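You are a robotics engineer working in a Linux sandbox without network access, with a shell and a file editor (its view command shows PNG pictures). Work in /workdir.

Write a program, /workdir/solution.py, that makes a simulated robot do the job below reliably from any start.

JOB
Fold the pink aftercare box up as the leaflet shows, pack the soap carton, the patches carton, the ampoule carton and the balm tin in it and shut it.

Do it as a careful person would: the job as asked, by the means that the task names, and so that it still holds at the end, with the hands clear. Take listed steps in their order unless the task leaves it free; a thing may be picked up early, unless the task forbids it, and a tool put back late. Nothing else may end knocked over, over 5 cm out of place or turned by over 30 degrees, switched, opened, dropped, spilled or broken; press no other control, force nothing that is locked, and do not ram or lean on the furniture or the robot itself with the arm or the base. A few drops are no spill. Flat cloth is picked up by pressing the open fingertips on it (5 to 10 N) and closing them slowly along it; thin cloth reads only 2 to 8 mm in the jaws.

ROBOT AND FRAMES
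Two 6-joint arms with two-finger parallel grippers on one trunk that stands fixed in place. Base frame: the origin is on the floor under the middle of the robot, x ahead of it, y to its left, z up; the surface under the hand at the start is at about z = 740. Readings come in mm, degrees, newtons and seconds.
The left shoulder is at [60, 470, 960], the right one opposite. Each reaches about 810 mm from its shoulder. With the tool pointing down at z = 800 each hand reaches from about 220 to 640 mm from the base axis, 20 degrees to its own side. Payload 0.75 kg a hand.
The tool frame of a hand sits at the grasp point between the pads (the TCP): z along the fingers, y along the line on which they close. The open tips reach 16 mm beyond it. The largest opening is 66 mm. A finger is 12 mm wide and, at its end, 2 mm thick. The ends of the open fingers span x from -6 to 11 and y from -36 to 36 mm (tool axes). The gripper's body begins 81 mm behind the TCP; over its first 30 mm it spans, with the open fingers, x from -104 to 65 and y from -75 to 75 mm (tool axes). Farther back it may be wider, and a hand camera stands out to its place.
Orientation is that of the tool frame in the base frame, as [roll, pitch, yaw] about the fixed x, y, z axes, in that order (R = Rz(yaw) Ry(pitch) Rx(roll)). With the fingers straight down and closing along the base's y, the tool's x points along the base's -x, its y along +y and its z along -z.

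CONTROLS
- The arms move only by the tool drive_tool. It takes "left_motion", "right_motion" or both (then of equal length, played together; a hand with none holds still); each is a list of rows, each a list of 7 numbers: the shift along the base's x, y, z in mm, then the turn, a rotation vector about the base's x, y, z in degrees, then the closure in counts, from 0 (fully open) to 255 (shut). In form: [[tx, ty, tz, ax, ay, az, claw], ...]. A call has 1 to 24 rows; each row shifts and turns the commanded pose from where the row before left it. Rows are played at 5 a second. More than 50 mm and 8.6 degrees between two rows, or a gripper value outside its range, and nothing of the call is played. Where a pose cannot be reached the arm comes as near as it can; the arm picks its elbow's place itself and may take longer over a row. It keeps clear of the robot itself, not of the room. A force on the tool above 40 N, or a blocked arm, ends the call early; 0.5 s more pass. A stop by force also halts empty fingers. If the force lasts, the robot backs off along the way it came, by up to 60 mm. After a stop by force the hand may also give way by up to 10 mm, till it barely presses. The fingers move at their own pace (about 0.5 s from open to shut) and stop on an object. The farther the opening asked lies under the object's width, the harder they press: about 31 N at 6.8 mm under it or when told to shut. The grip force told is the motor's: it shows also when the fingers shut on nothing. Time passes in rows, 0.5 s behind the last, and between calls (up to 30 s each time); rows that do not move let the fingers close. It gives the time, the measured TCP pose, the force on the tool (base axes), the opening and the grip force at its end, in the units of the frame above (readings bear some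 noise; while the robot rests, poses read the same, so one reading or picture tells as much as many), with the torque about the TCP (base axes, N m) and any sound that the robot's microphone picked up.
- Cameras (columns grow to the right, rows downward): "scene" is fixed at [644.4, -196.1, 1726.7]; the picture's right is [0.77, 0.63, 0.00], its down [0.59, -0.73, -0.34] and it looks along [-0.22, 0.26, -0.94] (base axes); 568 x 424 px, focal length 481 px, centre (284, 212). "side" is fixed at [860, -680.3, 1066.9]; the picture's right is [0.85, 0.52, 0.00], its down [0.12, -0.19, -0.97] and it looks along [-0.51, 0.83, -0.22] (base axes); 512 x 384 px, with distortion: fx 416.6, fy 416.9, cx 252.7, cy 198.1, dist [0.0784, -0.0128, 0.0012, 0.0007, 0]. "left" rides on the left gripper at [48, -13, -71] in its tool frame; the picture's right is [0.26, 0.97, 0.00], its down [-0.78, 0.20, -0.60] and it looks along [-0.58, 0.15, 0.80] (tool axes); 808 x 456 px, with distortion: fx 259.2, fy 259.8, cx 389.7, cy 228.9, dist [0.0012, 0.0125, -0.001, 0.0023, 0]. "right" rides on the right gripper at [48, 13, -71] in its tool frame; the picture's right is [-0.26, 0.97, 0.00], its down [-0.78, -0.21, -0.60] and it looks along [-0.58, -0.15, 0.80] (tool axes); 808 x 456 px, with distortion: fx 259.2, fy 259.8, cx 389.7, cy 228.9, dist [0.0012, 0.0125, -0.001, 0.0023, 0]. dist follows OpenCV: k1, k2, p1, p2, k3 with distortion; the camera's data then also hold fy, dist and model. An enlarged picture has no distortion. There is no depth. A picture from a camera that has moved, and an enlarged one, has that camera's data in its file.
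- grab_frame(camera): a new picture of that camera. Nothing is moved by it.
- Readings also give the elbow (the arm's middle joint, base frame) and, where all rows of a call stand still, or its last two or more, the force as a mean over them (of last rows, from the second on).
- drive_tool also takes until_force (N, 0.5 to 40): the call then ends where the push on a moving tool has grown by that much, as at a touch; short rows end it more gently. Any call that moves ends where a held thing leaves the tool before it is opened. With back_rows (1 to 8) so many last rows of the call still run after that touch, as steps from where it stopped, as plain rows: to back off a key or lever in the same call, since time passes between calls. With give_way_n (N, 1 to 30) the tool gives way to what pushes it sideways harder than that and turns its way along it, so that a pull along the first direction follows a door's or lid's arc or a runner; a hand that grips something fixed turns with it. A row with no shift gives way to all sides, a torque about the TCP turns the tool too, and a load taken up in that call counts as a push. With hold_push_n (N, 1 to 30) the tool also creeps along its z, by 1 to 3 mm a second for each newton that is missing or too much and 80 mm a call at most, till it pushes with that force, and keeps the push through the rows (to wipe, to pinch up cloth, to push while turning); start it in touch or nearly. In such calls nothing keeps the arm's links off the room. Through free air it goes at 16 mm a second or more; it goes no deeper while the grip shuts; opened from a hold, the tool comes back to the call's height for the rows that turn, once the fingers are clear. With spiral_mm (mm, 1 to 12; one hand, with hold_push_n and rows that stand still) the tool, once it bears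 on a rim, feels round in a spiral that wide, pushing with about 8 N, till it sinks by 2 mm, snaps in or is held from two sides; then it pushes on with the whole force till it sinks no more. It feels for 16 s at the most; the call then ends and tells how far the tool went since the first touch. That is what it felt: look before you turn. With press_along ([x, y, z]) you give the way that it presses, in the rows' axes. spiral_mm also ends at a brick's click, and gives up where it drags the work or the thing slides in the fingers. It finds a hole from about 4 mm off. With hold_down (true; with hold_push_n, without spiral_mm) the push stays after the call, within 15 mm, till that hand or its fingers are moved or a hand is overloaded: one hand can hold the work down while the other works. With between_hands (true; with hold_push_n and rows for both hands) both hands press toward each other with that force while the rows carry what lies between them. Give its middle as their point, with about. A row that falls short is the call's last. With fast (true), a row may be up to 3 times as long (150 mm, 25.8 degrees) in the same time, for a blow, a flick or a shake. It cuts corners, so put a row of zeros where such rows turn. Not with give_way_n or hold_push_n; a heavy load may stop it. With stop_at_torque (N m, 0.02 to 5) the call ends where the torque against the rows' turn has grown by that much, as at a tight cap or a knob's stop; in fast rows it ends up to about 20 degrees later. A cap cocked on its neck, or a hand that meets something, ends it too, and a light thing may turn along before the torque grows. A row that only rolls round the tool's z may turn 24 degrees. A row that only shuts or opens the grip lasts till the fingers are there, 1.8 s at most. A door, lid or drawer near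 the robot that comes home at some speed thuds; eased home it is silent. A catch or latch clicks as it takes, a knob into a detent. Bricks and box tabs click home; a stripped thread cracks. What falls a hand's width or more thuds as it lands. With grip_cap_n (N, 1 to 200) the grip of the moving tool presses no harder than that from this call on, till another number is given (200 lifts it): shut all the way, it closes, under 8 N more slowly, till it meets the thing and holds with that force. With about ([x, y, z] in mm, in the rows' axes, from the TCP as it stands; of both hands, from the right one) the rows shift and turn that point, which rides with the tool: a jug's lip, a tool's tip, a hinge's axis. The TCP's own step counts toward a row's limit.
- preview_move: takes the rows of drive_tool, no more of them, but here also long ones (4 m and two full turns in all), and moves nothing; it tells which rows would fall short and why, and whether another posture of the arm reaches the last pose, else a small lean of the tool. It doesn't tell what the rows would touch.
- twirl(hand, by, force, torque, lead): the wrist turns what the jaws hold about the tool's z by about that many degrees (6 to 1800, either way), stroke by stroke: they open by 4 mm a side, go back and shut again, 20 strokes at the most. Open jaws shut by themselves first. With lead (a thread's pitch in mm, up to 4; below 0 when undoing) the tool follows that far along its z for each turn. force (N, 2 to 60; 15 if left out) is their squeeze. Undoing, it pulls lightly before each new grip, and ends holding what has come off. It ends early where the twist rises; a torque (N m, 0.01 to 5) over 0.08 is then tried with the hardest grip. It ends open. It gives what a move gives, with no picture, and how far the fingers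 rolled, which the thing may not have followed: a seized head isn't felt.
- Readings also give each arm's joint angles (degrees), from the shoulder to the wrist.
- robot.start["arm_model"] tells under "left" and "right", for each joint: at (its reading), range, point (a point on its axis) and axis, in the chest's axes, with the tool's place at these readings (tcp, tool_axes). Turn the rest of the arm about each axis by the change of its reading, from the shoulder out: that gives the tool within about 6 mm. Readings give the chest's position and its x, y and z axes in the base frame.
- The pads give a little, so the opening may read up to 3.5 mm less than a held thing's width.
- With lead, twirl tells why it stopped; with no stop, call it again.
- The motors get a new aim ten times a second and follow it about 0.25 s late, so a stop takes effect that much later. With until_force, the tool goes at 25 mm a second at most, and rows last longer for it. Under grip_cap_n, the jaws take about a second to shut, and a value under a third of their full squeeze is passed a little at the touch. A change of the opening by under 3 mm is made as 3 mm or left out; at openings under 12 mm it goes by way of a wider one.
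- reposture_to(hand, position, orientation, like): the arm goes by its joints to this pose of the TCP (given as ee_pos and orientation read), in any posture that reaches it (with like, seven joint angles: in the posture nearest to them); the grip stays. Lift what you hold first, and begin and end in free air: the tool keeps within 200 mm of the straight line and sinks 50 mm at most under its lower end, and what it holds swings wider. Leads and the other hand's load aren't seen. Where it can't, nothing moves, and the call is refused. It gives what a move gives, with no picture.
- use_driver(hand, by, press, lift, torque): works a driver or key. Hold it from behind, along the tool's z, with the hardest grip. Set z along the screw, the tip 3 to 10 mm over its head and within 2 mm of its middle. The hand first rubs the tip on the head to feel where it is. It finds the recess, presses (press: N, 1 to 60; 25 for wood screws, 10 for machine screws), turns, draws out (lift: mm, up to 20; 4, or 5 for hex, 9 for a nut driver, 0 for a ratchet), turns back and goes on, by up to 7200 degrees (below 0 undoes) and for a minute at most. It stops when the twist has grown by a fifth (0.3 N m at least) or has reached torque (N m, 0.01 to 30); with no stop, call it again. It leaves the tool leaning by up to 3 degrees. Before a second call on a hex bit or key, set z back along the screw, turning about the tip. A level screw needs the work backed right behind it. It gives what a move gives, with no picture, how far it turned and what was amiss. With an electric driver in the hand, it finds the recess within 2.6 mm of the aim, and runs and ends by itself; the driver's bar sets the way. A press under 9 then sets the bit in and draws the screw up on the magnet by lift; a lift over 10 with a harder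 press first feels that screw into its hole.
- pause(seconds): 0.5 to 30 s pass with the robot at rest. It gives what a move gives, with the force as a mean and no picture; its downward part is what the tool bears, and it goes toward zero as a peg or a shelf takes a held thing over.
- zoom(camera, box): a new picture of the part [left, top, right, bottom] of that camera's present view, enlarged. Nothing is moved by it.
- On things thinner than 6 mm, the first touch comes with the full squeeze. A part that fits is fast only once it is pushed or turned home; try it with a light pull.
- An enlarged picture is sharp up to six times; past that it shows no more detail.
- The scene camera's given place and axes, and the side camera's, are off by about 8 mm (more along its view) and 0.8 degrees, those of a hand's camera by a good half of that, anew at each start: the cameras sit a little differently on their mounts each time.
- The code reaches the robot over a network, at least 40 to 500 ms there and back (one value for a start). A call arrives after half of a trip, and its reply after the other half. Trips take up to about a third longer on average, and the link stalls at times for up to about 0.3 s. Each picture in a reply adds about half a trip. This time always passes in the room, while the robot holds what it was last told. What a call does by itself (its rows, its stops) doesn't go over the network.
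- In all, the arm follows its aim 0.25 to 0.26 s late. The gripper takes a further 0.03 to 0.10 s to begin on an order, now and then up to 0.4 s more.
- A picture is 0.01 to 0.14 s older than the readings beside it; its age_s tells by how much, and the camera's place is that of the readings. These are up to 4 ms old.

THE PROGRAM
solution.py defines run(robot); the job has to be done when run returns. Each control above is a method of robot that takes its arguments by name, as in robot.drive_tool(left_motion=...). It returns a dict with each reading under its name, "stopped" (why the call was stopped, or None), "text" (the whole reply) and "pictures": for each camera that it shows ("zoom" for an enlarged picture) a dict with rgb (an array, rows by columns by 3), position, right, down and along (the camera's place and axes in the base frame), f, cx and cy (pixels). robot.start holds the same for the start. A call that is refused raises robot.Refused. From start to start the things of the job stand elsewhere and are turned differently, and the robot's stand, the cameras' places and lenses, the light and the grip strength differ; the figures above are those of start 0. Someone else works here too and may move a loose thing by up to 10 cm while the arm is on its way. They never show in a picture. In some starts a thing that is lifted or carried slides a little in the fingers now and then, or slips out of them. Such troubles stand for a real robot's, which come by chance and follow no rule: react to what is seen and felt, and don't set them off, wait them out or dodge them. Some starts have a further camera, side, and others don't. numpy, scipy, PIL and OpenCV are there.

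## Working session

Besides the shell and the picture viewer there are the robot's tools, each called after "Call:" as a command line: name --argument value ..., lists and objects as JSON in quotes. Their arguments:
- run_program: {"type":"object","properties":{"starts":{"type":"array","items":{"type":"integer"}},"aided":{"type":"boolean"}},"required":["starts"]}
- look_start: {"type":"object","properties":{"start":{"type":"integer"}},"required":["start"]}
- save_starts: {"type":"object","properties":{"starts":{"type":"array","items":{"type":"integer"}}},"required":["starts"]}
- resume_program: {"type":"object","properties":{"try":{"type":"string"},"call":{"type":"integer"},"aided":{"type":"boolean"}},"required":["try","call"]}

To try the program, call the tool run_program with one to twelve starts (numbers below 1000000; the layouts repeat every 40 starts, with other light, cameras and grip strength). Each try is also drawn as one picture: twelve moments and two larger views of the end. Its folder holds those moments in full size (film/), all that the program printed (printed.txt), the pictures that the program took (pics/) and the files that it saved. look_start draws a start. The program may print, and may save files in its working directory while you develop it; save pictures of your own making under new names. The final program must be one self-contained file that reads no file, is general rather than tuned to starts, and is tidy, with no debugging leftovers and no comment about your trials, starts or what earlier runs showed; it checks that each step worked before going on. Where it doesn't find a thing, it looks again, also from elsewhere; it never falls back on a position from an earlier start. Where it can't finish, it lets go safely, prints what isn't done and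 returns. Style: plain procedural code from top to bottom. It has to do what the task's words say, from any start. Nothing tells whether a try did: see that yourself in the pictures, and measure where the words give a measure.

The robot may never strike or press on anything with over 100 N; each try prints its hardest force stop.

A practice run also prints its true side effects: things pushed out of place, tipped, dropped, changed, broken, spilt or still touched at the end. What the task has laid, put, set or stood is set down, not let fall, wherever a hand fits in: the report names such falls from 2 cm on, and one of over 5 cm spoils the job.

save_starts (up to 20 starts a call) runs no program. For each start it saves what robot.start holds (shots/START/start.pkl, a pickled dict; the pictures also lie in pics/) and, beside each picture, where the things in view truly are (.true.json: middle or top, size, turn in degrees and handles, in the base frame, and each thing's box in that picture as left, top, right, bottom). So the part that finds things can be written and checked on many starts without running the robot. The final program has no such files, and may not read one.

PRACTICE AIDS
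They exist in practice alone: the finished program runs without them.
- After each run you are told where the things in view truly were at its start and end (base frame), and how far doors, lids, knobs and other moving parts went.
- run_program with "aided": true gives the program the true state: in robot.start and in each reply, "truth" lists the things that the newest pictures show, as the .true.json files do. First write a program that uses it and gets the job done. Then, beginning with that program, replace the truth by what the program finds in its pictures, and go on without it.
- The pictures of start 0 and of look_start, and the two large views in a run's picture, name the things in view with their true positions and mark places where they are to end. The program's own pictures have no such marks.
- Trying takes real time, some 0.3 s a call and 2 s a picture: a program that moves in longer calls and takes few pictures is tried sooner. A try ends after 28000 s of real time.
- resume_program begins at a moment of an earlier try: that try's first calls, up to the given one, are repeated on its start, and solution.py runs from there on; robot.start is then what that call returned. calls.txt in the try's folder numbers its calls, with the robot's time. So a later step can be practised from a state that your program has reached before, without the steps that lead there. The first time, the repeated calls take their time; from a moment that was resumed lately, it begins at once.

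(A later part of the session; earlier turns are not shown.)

```bash
cd /workdir && ls prog tools exp && wc -l prog/*
```

```text
exp:
cal.py
caldata.pkl
e1.py
e2.py
e3.py
e4.py
e5.py
e6.py
front.py
itemdata.py
peekroll.py

prog:
a_geometry.py
b_vision.py
c_motion.py
d_looking.py
e_flat.py
f_front.py
g_back.py
h_items.py
i_pack.py
j_shut.py
z_run.py

tools:
body.py
build.py
clear.py
contact.py
dbg.py
dry.py
dry_extra.keep
dry_extra.py
ed.py
evali.py
evalv.py
fingerfit.py
forces.py
it.py
last.py
mk.py
show.py
showi.py
util.py
vt.py
  270 prog/a_geometry.py
  206 prog/b_vision.py
  262 prog/c_motion.py
  192 prog/d_looking.py
  216 prog/e_flat.py
  180 prog/f_front.py
  130 prog/g_back.py
  141 prog/h_items.py
  180 prog/i_pack.py
   73 prog/j_shut.py
   59 prog/z_run.py
 1909 total
```

```bash
cd /workdir && cat prog/a_geometry.py prog/c_motion.py
```

```text
"""Folds the pink mailer box, packs the four items into it and shuts it.

Lengths are in mm, forces in N, and angles in degrees unless they are joint angles (radians).
The box frame has its origin under the middle of the box's floor, x to the right, y toward the
lid and z up. The hand cameras are fitted to a model of the hinged card; that gives the box frame
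as the looking arm sees it, and the angle of every crease.
"""
import re
from collections import namedtuple
from functools import partial
from itertools import islice

import cv2
import numpy as np
from scipy.ndimage import map_coordinates
from scipy.spatial.transform import Rotation

HANDS = ('left', 'right')
TABLE = 740.0
UP = np.array([0.0, 0.0, 1.0])

state = {}   # the robot, its newest readings and what is known of the box and the items
arms = {}    # for each hand: kinematics, calibration and where it was last sent


class Trouble(Exception):
    """A step did not work out."""


class Slip(Trouble):
    """A held item has slipped out of the fingers."""


# ---------------------------------------------------------------- geometry

def unit(v):
    v = np.asarray(v, float)
    return v / np.linalg.norm(v)


def sind(a):
    return np.sin(np.radians(a))


def cosd(a):
    return np.cos(np.radians(a))


def rotation(vector):
    """The matrix of a rotation vector (radians)."""
    angle = np.sqrt(vector @ vector)
    if angle < 1e-12:
        return np.eye(3)
    x, y, z = vector / angle
    K = np.array([[0, -z, y], [z, 0, -x], [-y, x, 0]])
    return np.eye(3) + np.sin(angle) * K + (1 - np.cos(angle)) * K @ K


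def rotation_vector(R):
    return Rotation.from_matrix(R).as_rotvec()


def turned(axis, degrees):
    return rotation(np.radians(degrees) * np.asarray(axis, float))


def orthonormal(columns):
    U, _, Vt = np.linalg.svd(np.array(columns, float).T)
    return U @ Vt


def tool_axes(z, x):
    """The tool's orientation with its fingers along z and its x axis as near to x as can be."""
    z = unit(z)
    x = unit(np.asarray(x, float) - z * np.dot(x, z))
    return np.array([x, np.cross(z, x), z]).T


def lean(toward_x, toward_y):
    """The direction of fingers that point down, and by these angles toward x and y."""
    return unit([np.tan(np.radians(toward_x)), np.tan(np.radians(toward_y)), -1])


def flat_frame(x, y, yaw):
    return turned(UP, yaw), np.array([x, y, TABLE])


def yaw_of(R):
    return np.degrees(np.arctan2(R[1, 0], R[0, 0]))


# ---------------------------------------------------------------- arm kinematics

JOINTS = [0, 1, 3, 4, 5, 6]   # the readings hold one more joint, which never moves


def arm_model(start, hand):
    model = start['arm_model'][hand]
    chest = np.array([0, 0, 960.0])
    return dict(at=np.radians(model['at'])[JOINTS], range=np.radians(model['range'])[JOINTS],
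                point=np.array(model['point'])[JOINTS] + chest,
                axis=np.array([unit(model['axis'][j]) for j in JOINTS]),
                tcp=np.array(model['tcp']) + chest, R=orthonormal(model['tool_axes']))


def chain(model, q):
    """The tool's place and orientation, the Jacobian and a point on each joint's axis."""
    R, t = np.eye(3), np.zeros(3)
    axes, points = np.empty((6, 3)), np.empty((6, 3))
    for j, (axis, point) in enumerate(zip(model['axis'], model['point'])):
        axes[j], points[j] = R @ axis, R @ point + t
        turn = rotation(axis * (q[j] - model['at'][j]))
        t = t + R @ (point - turn @ point)
        R = R @ turn
    p = R @ model['tcp'] + t
    return p, R @ model['R'], np.vstack([np.cross(axes, p - points).T, axes.T]), points


def solve_joints(model, p, R, q):
    """The joint angles near q that give this pose, and by how much they miss it."""
    q = np.array(q, float)
    weight = np.array([1, 1, 1, 200, 200, 200.0])
    for _ in range(60):
        p_now, R_now, J, _ = chain(model, q)
        error = np.r_[p - p_now, rotation_vector(R @ R_now.T)] * weight
        if np.abs(error).max() < 0.01:
            break
        J = J * weight[:, None]
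        step = np.linalg.solve(J.T @ J + 4 * np.eye(6), J.T @ error)
        q = np.clip(q + step * min(1, 0.4 / np.abs(step).max()), *model['range'].T)
    return q, np.linalg.norm(error)


def gravity_torque(model, q):
    """What the arm's own weight puts on each joint, in N m."""
    p, R, J, at = chain(model, q)
    masses = [(0.8, (at[1] + at[2]) / 2, 2), (0.45, (at[2] + at[3]) / 2, 3),
              (0.45, 0.7 * at[4] + 0.3 * at[3], 4), (0.15, at[5], 5),
              (0.75, p - 115 * R[:, 2] - 10 * R[:, 0], 6)]
    torque = np.zeros(6)
    for mass, centre, n in masses:
        arm = centre - at[:n]
        torque[:n] += 9.81e-3 * mass * (J[4, :n] * arm[:, 0] - J[3, :n] * arm[:, 1])
    return torque


# ---------------------------------------------------------------- the card

CARD = 2.5


def both_halves(half):
    return half + [(-x, y) for x, y in half[::-1]]


def mirrored(outline):
    return [(-x, y) for x, y in outline[::-1]]


def ear_outline(sx, sy):
    points = [(88.9, 63.3), (134.2, 63.3), (134.2, 102.5), (124.3, 122.1), (88.9, 122.1)]
    return [(sx * x, sy * y) for x, y in points][::sx * sy]


SIDE = [(86.5, -63.3), (136.2, -63.3), (136.2, 63.3), (86.5, 63.3)]
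WING = [(82.2, 124.3), (90, 126), (98.7, 131.8), (107, 141), (116.3, 155.6), (123.8, 171.1),
        (123.8, 217.2), (82.2, 234.2)]

# name: (parent, a point on the crease, the direction away from the crease, outline when flat)
PANELS = {
    'floor': (None, None, None, both_halves([(86.5, -66.5), (86.5, 66.5)])),
    'left side': ('floor', (-86.5, 0), (-1, 0), mirrored(SIDE)),
    'right side': ('floor', (86.5, 0), (1, 0), SIDE),
    'left front ear': ('left side', (0, -63.3), (0, -1), ear_outline(-1, -1)),
    'right front ear': ('right side', (0, -63.3), (0, -1), ear_outline(1, -1)),
    'left back ear': ('left side', (0, 63.3), (0, 1), ear_outline(-1, 1)),
    'right back ear': ('right side', (0, 63.3), (0, 1), ear_outline(1, 1)),
    'front wall': ('floor', (0, -66.5), (0, -1), both_halves([(87.3, -117.7), (87.3, -66.5)])),
    'wall top': ('front wall', (0, -117.7), (0, -1), both_halves([(83, -124.5), (83, -117.7)])),
    'inner wall': ('wall top', (0, -124.5), (0, -1), both_halves(
        [(29.5, -173), (32.3, -176), (62.3, -176), (65, -173), (80, -173), (83, -124.5)])),
    'back wall': ('floor', (0, 66.5), (0, 1), both_halves([(85.8, 66.5), (85.8, 117.5)])),
    'lid': ('back wall', (0, 117.5), (0, 1), both_halves([(82.2, 117.5), (82.2, 240.7)])),
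    'left wing': ('lid', (-82.2, 0), (-1, 0), mirrored(WING)),
    'right wing': ('lid', (82.2, 0), (1, 0), WING),
    'flap': ('lid', (0, 240.7), (0, 1), both_halves([(76.3, 240.7), (64.7, 283.7)])),
}
NAMES = list(PANELS)
CREASE_AXIS = {name: np.cross([*panel[2], 0], UP) for name, panel in PANELS.items() if panel[0]}


def ancestry(name):
    return [name] + ancestry(PANELS[name][0]) if name else []


# MOVES_WITH[i, j]: panel i moves when crease j is folded
MOVES_WITH = np.array([[other in ancestry(name) for other in NAMES] for name in NAMES])


def panel_frames(angles):
    """For each panel, the rotation and shift that take its flat points into the box frame."""
    R, t = np.empty((len(NAMES), 3, 3)), np.empty((len(NAMES), 3))
    R[0], t[0] = np.eye(3), UP * CARD / 2
    for i, name in enumerate(NAMES[1:], 1):
        parent, point = NAMES.index(PANELS[name][0]), np.array([*PANELS[name][1], 0])
        fold = turned(CREASE_AXIS[name], angles[name])
        R[i], t[i] = R[parent] @ fold, t[parent] + R[parent] @ (point - fold @ point)
    return R, t


def blank_map():
    """A map of the flat blank at 4 pixels a mm that holds each panel's number, else -1."""
    numbers = np.full((2000, 1200), -1, np.int16)
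    for i, panel in enumerate(PANELS.values()):
        corners = np.round((np.array(panel[3]) + (150, 200)) * 4).astype(np.int32)
        cv2.fillPoly(numbers, [corners], i)
    return numbers


BLANK_MAP = blank_map()


def panel_at(xy):
    column = np.clip((xy[..., 0] + 150) * 4 + 0.5, 0, 1199).astype(int)
    row = np.clip((xy[..., 1] + 200) * 4 + 0.5, 0, 1999).astype(int)
    return BLANK_MAP[row, column]


def outline_samples():
    """Points along all outlines: their panel, flat place, outward normal, and whether it is a cut."""
    panel, place, normal = [], [], []
    for i, (_, _, _, outline) in enumerate(PANELS.values()):
        for a, b in zip(np.array(outline, float), np.roll(outline, -1, axis=0)):
            length = np.linalg.norm(b - a)
            if length < 7.5:
                continue
            along = (b - a) / length
            for s in np.linspace(2.5, length - 2.5, int(length / 4) + 1):
                panel.append(i)
                place.append([*(a + s * along), 0])
                normal.append([along[1], -along[0], 0])
    place, normal = np.array(place), np.array(normal)
    return np.array(panel), place, normal, panel_at(place + normal) < 0


def face_samples():
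    """Points all over the faces: their panel and flat place."""
    place = np.array([(x, y, 0) for x in np.arange(-132, 133, 12.0) for y in np.arange(-170, 283, 12.0)])
    panel = panel_at(place)
    return panel[panel >= 0], place[panel >= 0]


EDGE_PANEL, EDGE_PLACE, EDGE_NORMAL, EDGE_CUT = outline_samples()
FACE_PANEL, FACE_PLACE = face_samples()


def placed(frames, panel, points):
    return np.einsum('nij,nj->ni', frames[0][panel], points) + frames[1][panel]


def first_hit(frames, eye, rays, panels=range(len(NAMES))):
    """The number of the panel that each ray from the eye meets first, else -1."""
    hit, depth = np.full(len(rays), -1), np.full(len(rays), np.inf)
    for i in panels:
        origin, way = (eye - frames[1][i]) @ frames[0][i], rays @ frames[0][i]
        s = (np.sign(origin[2]) * CARD / 2 - origin[2]) / (way[:, 2] + 1e-9)
        nearer = (s > 0) & (s < depth) & (panel_at(origin[:2] + s[:, None] * way[:, :2]) == i)
        hit[nearer], depth[nearer] = i, s[nearer]
    return hit



# ---------------------------------------------------------------- moving

# p and R: the tool in the base frame; width: the gap between the tips; load: the force and torque
# that it is to exert; squeeze: how far under that width the jaws are told to shut
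Pose = namedtuple('Pose', 'p R width load squeeze')

BASE = (np.eye(3), np.zeros(3))
OPEN = 66.0
SHUT = 66.0   # as a squeeze: all the way
TIP = np.array([4.0, 0.0, 16.0])   # the middle of the shut tips, in the tool's axes
SHOULDER = {'left': np.array([60, 470, 960.0]), 'right': np.array([60, -470, 960.0])}

# The joints are soft, so each command leads its aim by what the joint will fall short.
SAG = np.radians([0, 0.15, 0.1, 0.6, 0.55, 0])            # per N m of the arm's own weight
YIELD = np.radians([0.72, 0.22, 0.27, 1.5, 0.62, 5])      # per N m of load
FRICTION = np.radians([0.24, 0.8, 0.6, 0.2, 0.2, 0.42])   # against the way it moves

# The looks refine one estimate: each joint's lasting offset from its reading (degrees), a nudge
# on top of it that holds only near the present posture, and the box's x, y and yaw.
OFFSETS = {'left': slice(0, 6), 'right': slice(6, 12)}
NUDGES = {'left': slice(12, 18), 'right': slice(18, 24)}
PLACE = slice(24, 27)
OFFSET_SPREAD = (1, 0.5, 0.5, 2, 1.5, 2)
NUDGE_SPREAD = (0.15, 0.2, 0.3, 0.25, 0.3, 0.3)


def note(reply):
    """Keeps the newest readings, counts the clicks that were heard, and notices when a held item is gone."""
    state['readings'] = reply
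    state['clicks'] += sum(line.count('click') for line in reply['text'].splitlines() if line.startswith('heard'))
    name = arms['right']['holds']
    if name and reading('right', 'gripper_width') < 8:
        arms['right']['holds'] = None
        for hand in HANDS:
            arms[hand].update(sent=read_pose(hand), adrift=True)
            take_stock(hand)
        state['items'][name] = state['items'][name][0], np.array([*read_pose('right')[0][:2], TABLE])
        raise Slip(f'the {name} has slipped out of the fingers')


def reading(hand, name):
    return state['readings'][f'{hand}_{name}']


def read_pose(hand):
    R = Rotation.from_euler('xyz', reading(hand, 'orientation'), degrees=True).as_matrix()
    return np.array(reading(hand, 'ee_pos')), R


def read_joints(hand):
    q = np.radians(reading(hand, 'joint angles'))[JOINTS]
    return solve_joints(arms[hand]['model'], *read_pose(hand), q)[0]


def joint_error(hand):
    """By how much the joints truly stand off their readings."""
    return np.radians(state['estimate'][OFFSETS[hand]] + state['estimate'][NUDGES[hand]])


def true_joints(hand):
    return read_joints(hand) + joint_error(hand)


def forget(part, spread):
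    """Makes this part of the estimate as uncertain as the spread says."""
    covariance = state['covariance']
    covariance[part], covariance[:, part] = 0, 0
    covariance[part, part] = np.diag(np.square(spread))


def tip_offset(width, finger):
    """A fingertip in the tool's axes: finger is 1 or -1, along the tool's y, or 0 for the middle."""
    return TIP + (0, finger * width / 2, 0)


def pose(tip, z, x, width=0.0, finger=0, push=(0, 0, 0), squeeze=0.0, frame=None):
    """The pose that puts a fingertip at this place, fingers along z, and pushes there with that force.

    Places and directions are in the box frame, unless another is given.
    """
    R_frame, t_frame = frame or state['box']
    R, force = R_frame @ tool_axes(z, x), R_frame @ push
    offset = R @ tip_offset(width, finger)
    return Pose(t_frame + R_frame @ tip - offset, R, width, np.r_[force, np.cross(offset, force)] / 1000, squeeze)


def reaching_pose(hand, tip, width=0.0, push=(0, 0, 0), least=0):
    """The pose that puts the tips at this point of the base frame, leaning as far as the reach demands."""
    outward = (tip - SHOULDER[hand]) * (1, 1, 0)
    tilt = max(least, np.degrees(np.arcsin(np.clip((np.linalg.norm(outward) - 560) / 221, 0, 0.7))))
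    z = sind(tilt) * unit(outward) - cosd(tilt) * UP
    return pose(tip + UP * 5 * sind(tilt), z, -outward, width, push=push, frame=BASE)


def tip_now(hand, finger=0):
    """Where a fingertip is, in the box frame."""
    p, R = chain(arms[hand]['model'], true_joints(hand))[:2]
    tip = p + R @ tip_offset(reading(hand, 'gripper_width'), finger)
    return (tip - state['box'][1]) @ state['box'][0]


def commands_for(hand, path, speed, rows=None):
    """The poses and claw counts to command, five a second, so that the hand follows this path."""
    arm, commands = arms[hand], []
    for end in path:
        start = arm['aim']
        turn = rotation_vector(end.R @ start.R.T)
        seconds = max(np.linalg.norm(end.p - start.p) / speed, np.degrees(np.linalg.norm(turn)) / 35,
                      abs(end.width - start.width) / min(120, 0.7 * speed),
                      100 * np.linalg.norm(end.load[:3] - start.load[:3]))
        count = rows or max(1, int(np.ceil(5 * seconds - 0.001)))
        for share in np.arange(1, count + 1) / count:
            q, miss = solve_joints(arm['model'], start.p + share * (end.p - start.p),
                                   rotation(share * turn) @ start.R, arm['q'])
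            if miss > 1:
                raise Trouble(f'the {hand} hand cannot reach a pose')
            load = start.load + share * (end.load - start.load)
            loaded = q - joint_error(hand) + YIELD * (chain(arm['model'], q)[2].T @ load)
            arm['way'] = np.clip(arm['way'] + np.degrees(loaded - arm['loaded']) / 0.15, -1, 1)
            arm['q'], arm['loaded'] = q, loaded
            arm['command'] = loaded - SAG * gravity_torque(arm['model'], q) + FRICTION * arm['way']
            asked = 0 if arm['holds'] else start.width + share * (end.width - start.width) - end.squeeze
            commands.append((*chain(arm['model'], arm['command'])[:2], round(255 * np.clip(1 - asked / OPEN, 0, 1))))
        arm['aim'] = end
    return commands


def take_stock(hand):
    """Lets the next move begin where the hand has got to."""
    arm = arms[hand]
    arm['q'] = arm['loaded'] = true_joints(hand)
    arm['aim'] = Pose(*chain(arm['model'], arm['q'])[:2], reading(hand, 'gripper_width'), np.zeros(6), 0)


def play(commands, **options):
    """Sends the commanded poses to the robot as rows of steps."""
    first, count = 0, max(len(poses) for poses in commands.values())
    while first < count:
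        motions = {}
        for hand, poses in commands.items():
            p, R = arms[hand]['sent']
            rows = motions[f'{hand}_motion'] = []
            for i in range(first, min(count, first + 24)):
                p_next, R_next, claw = poses[min(i, len(poses) - 1)]
                step = np.r_[p_next - p, np.degrees(rotation_vector(R_next @ R.T))]
                step /= max(1, np.linalg.norm(step[:3]) / 49, np.linalg.norm(step[3:]) / 8.5)
                rows.append([*step.tolist(), int(claw)])
                p, R = p + step[:3], rotation(np.radians(step[3:])) @ R
            arms[hand].update(sent=(p, R), last=(p_next, R_next, claw))
        note(state['robot'].drive_tool(**motions, **options))
        stopped = state['readings']['stopped']
        if not stopped:
            first += 24
            continue
        # a stop makes the measured pose the commanded one, for both hands
        for hand in HANDS:
            arms[hand].update(sent=read_pose(hand), adrift=True)
        if 'left the tool' not in stopped:
            raise Trouble(stopped)
        first += max(0, int(re.search(r'row (\d+)', stopped).group(1)) - 1)
        for hand in set(HANDS) - set(commands):
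            play({hand: [arms[hand]['last']]})
        if arms['right']['holds']:
            wait(1)


def go(speed=120, cap=None, **paths):
    """Moves one hand or both through poses, at that many mm a second, with the grip capped."""
    options = {'grip_cap_n': cap} if cap else {}
    play({hand: commands_for(hand, path if isinstance(path, list) else [path], speed)
          for hand, path in paths.items()}, **options)


def insist(hand, path, speed, cap=None, most=20):
    """Follows the path pose by pose, and leads each by what the hand has fallen short so far."""
    lead = np.zeros(3)
    for target in path:
        for _ in range(4):
            go(speed, cap, **{hand: target._replace(p=target.p + lead)})
            short = target.p - chain(arms[hand]['model'], true_joints(hand))[0]
            lead += 0.7 * short
            if np.linalg.norm(lead) > most:
                raise Trouble(f'the {hand} hand meets resistance')
            if np.linalg.norm(short) < 4:
                break


def wait(seconds):
    note(state['robot'].pause(seconds=seconds))


def set_command(hand, p, R):
    """Gives the arm an absolute pose, from which later rows count. For free air only."""
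    angles = Rotation.from_matrix(R).as_euler('xyz', degrees=True)
    note(state['robot'].reposture_to(hand=hand, position=p.tolist(), orientation=angles.tolist(),
                                     like=reading(hand, 'joint angles')))
    arms[hand].update(sent=(p, R), adrift=False)


def resync(hand):
    """After a stop the robot counts its rows from a pose that is known only roughly."""
    if arms[hand]['adrift']:
        set_command(hand, *arms[hand]['sent'])


def posture(hand, target):
    """The joint angles for this pose with the forearm and the wrist rolled least, and their miss."""
    side = 1 if hand == 'left' else -1
    tries = [solve_joints(arms[hand]['model'], target.p, target.R, [0.7 * side, 0.5, 1.6, forearm, 1.0, wrist])
             for forearm in (0, -1.2, 1.2) for wrist in (-2, 0, 2)]
    return min(tries, key=lambda found: 100 * found[1] + np.abs(found[0]) @ (0, 0, 0, 1, 0, 0.3) + 5 * (found[0][4] < 0))


def within_reach(hand, target):
    """Whether the arm gets there easily, with the hand clear of the robot's stand."""
    q, miss = posture(hand, target)
    return miss < 1 and q[1] < 1.13 and q[2] > 0.45 and 0.25 < q[4] < 2.1 and target.p[0] > 205


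def travel(hand, target):
    """Goes through free air by the joints, which keeps clear of the wrist's singularity."""
    resync(hand)
    arm = arms[hand]
    start, (end, miss) = arm['q'], posture(hand, target)
    if miss > 1:
        raise Trouble(f'the {hand} hand cannot reach a pose')
    steps = int(np.abs(end - start).max() / 0.1) + 2
    state['estimate'][NUDGES[hand]] = 0
    forget(NUDGES[hand], NUDGE_SPREAD)
    go(200, **{hand: [Pose(*chain(arm['model'], q)[:2], target.width, np.zeros(6), target.squeeze)
                      for q in np.linspace(start, end, steps + 1)[1:]]})


def rise(hand, height):
    """Lifts the tips straight up to this height over the table, if they are lower."""
    aim = arms[hand]['aim']
    lowest = min((aim.p + aim.R @ tip_offset(aim.width, finger))[2] for finger in (1, -1))
    if lowest < TABLE + height:
        go(**{hand: aim._replace(p=aim.p + UP * (TABLE + height - lowest), load=np.zeros(6))})
    resync(hand)


def park(hand):
    side = 1 if hand == 'left' else -1
    travel(hand, Pose(np.array([330, 280 * side, 1000.0]), tool_axes(-UP, (-1, 0, 0)), OPEN, np.zeros(6), 0))


def start_up(robot):
    state.update(robot=robot, readings=robot.start, clicks=0, estimate=np.zeros(27), covariance=np.zeros((27, 27)),
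                 angles=dict.fromkeys(NAMES[1:], 0.0), guesses=(), items={}, vacated=[])
    arms.update({hand: dict(model=arm_model(robot.start, hand), way=np.zeros(6), holds=None) for hand in HANDS})
    for hand, arm in arms.items():
        side = 1 if hand == 'left' else -1
        forget(OFFSETS[hand], OFFSET_SPREAD)
        p, R = np.array([330, 280 * side, 1000.0]), tool_axes(-UP, (-1, 0, 0))
        set_command(hand, p, R)
        arm['q'] = arm['loaded'] = read_joints(hand)
        arm.update(aim=Pose(p, R, OPEN, np.zeros(6), 0), last=(p, R, 0))
        arm['mount'] = (orthonormal([(0.256 * side, 0.9667, 0), (-0.7757, 0.2053 * side, -0.5968),
                                     (-0.5769, 0.1527 * side, 0.8024)]), np.array([48, -12.4 * side, -71.0]))
```

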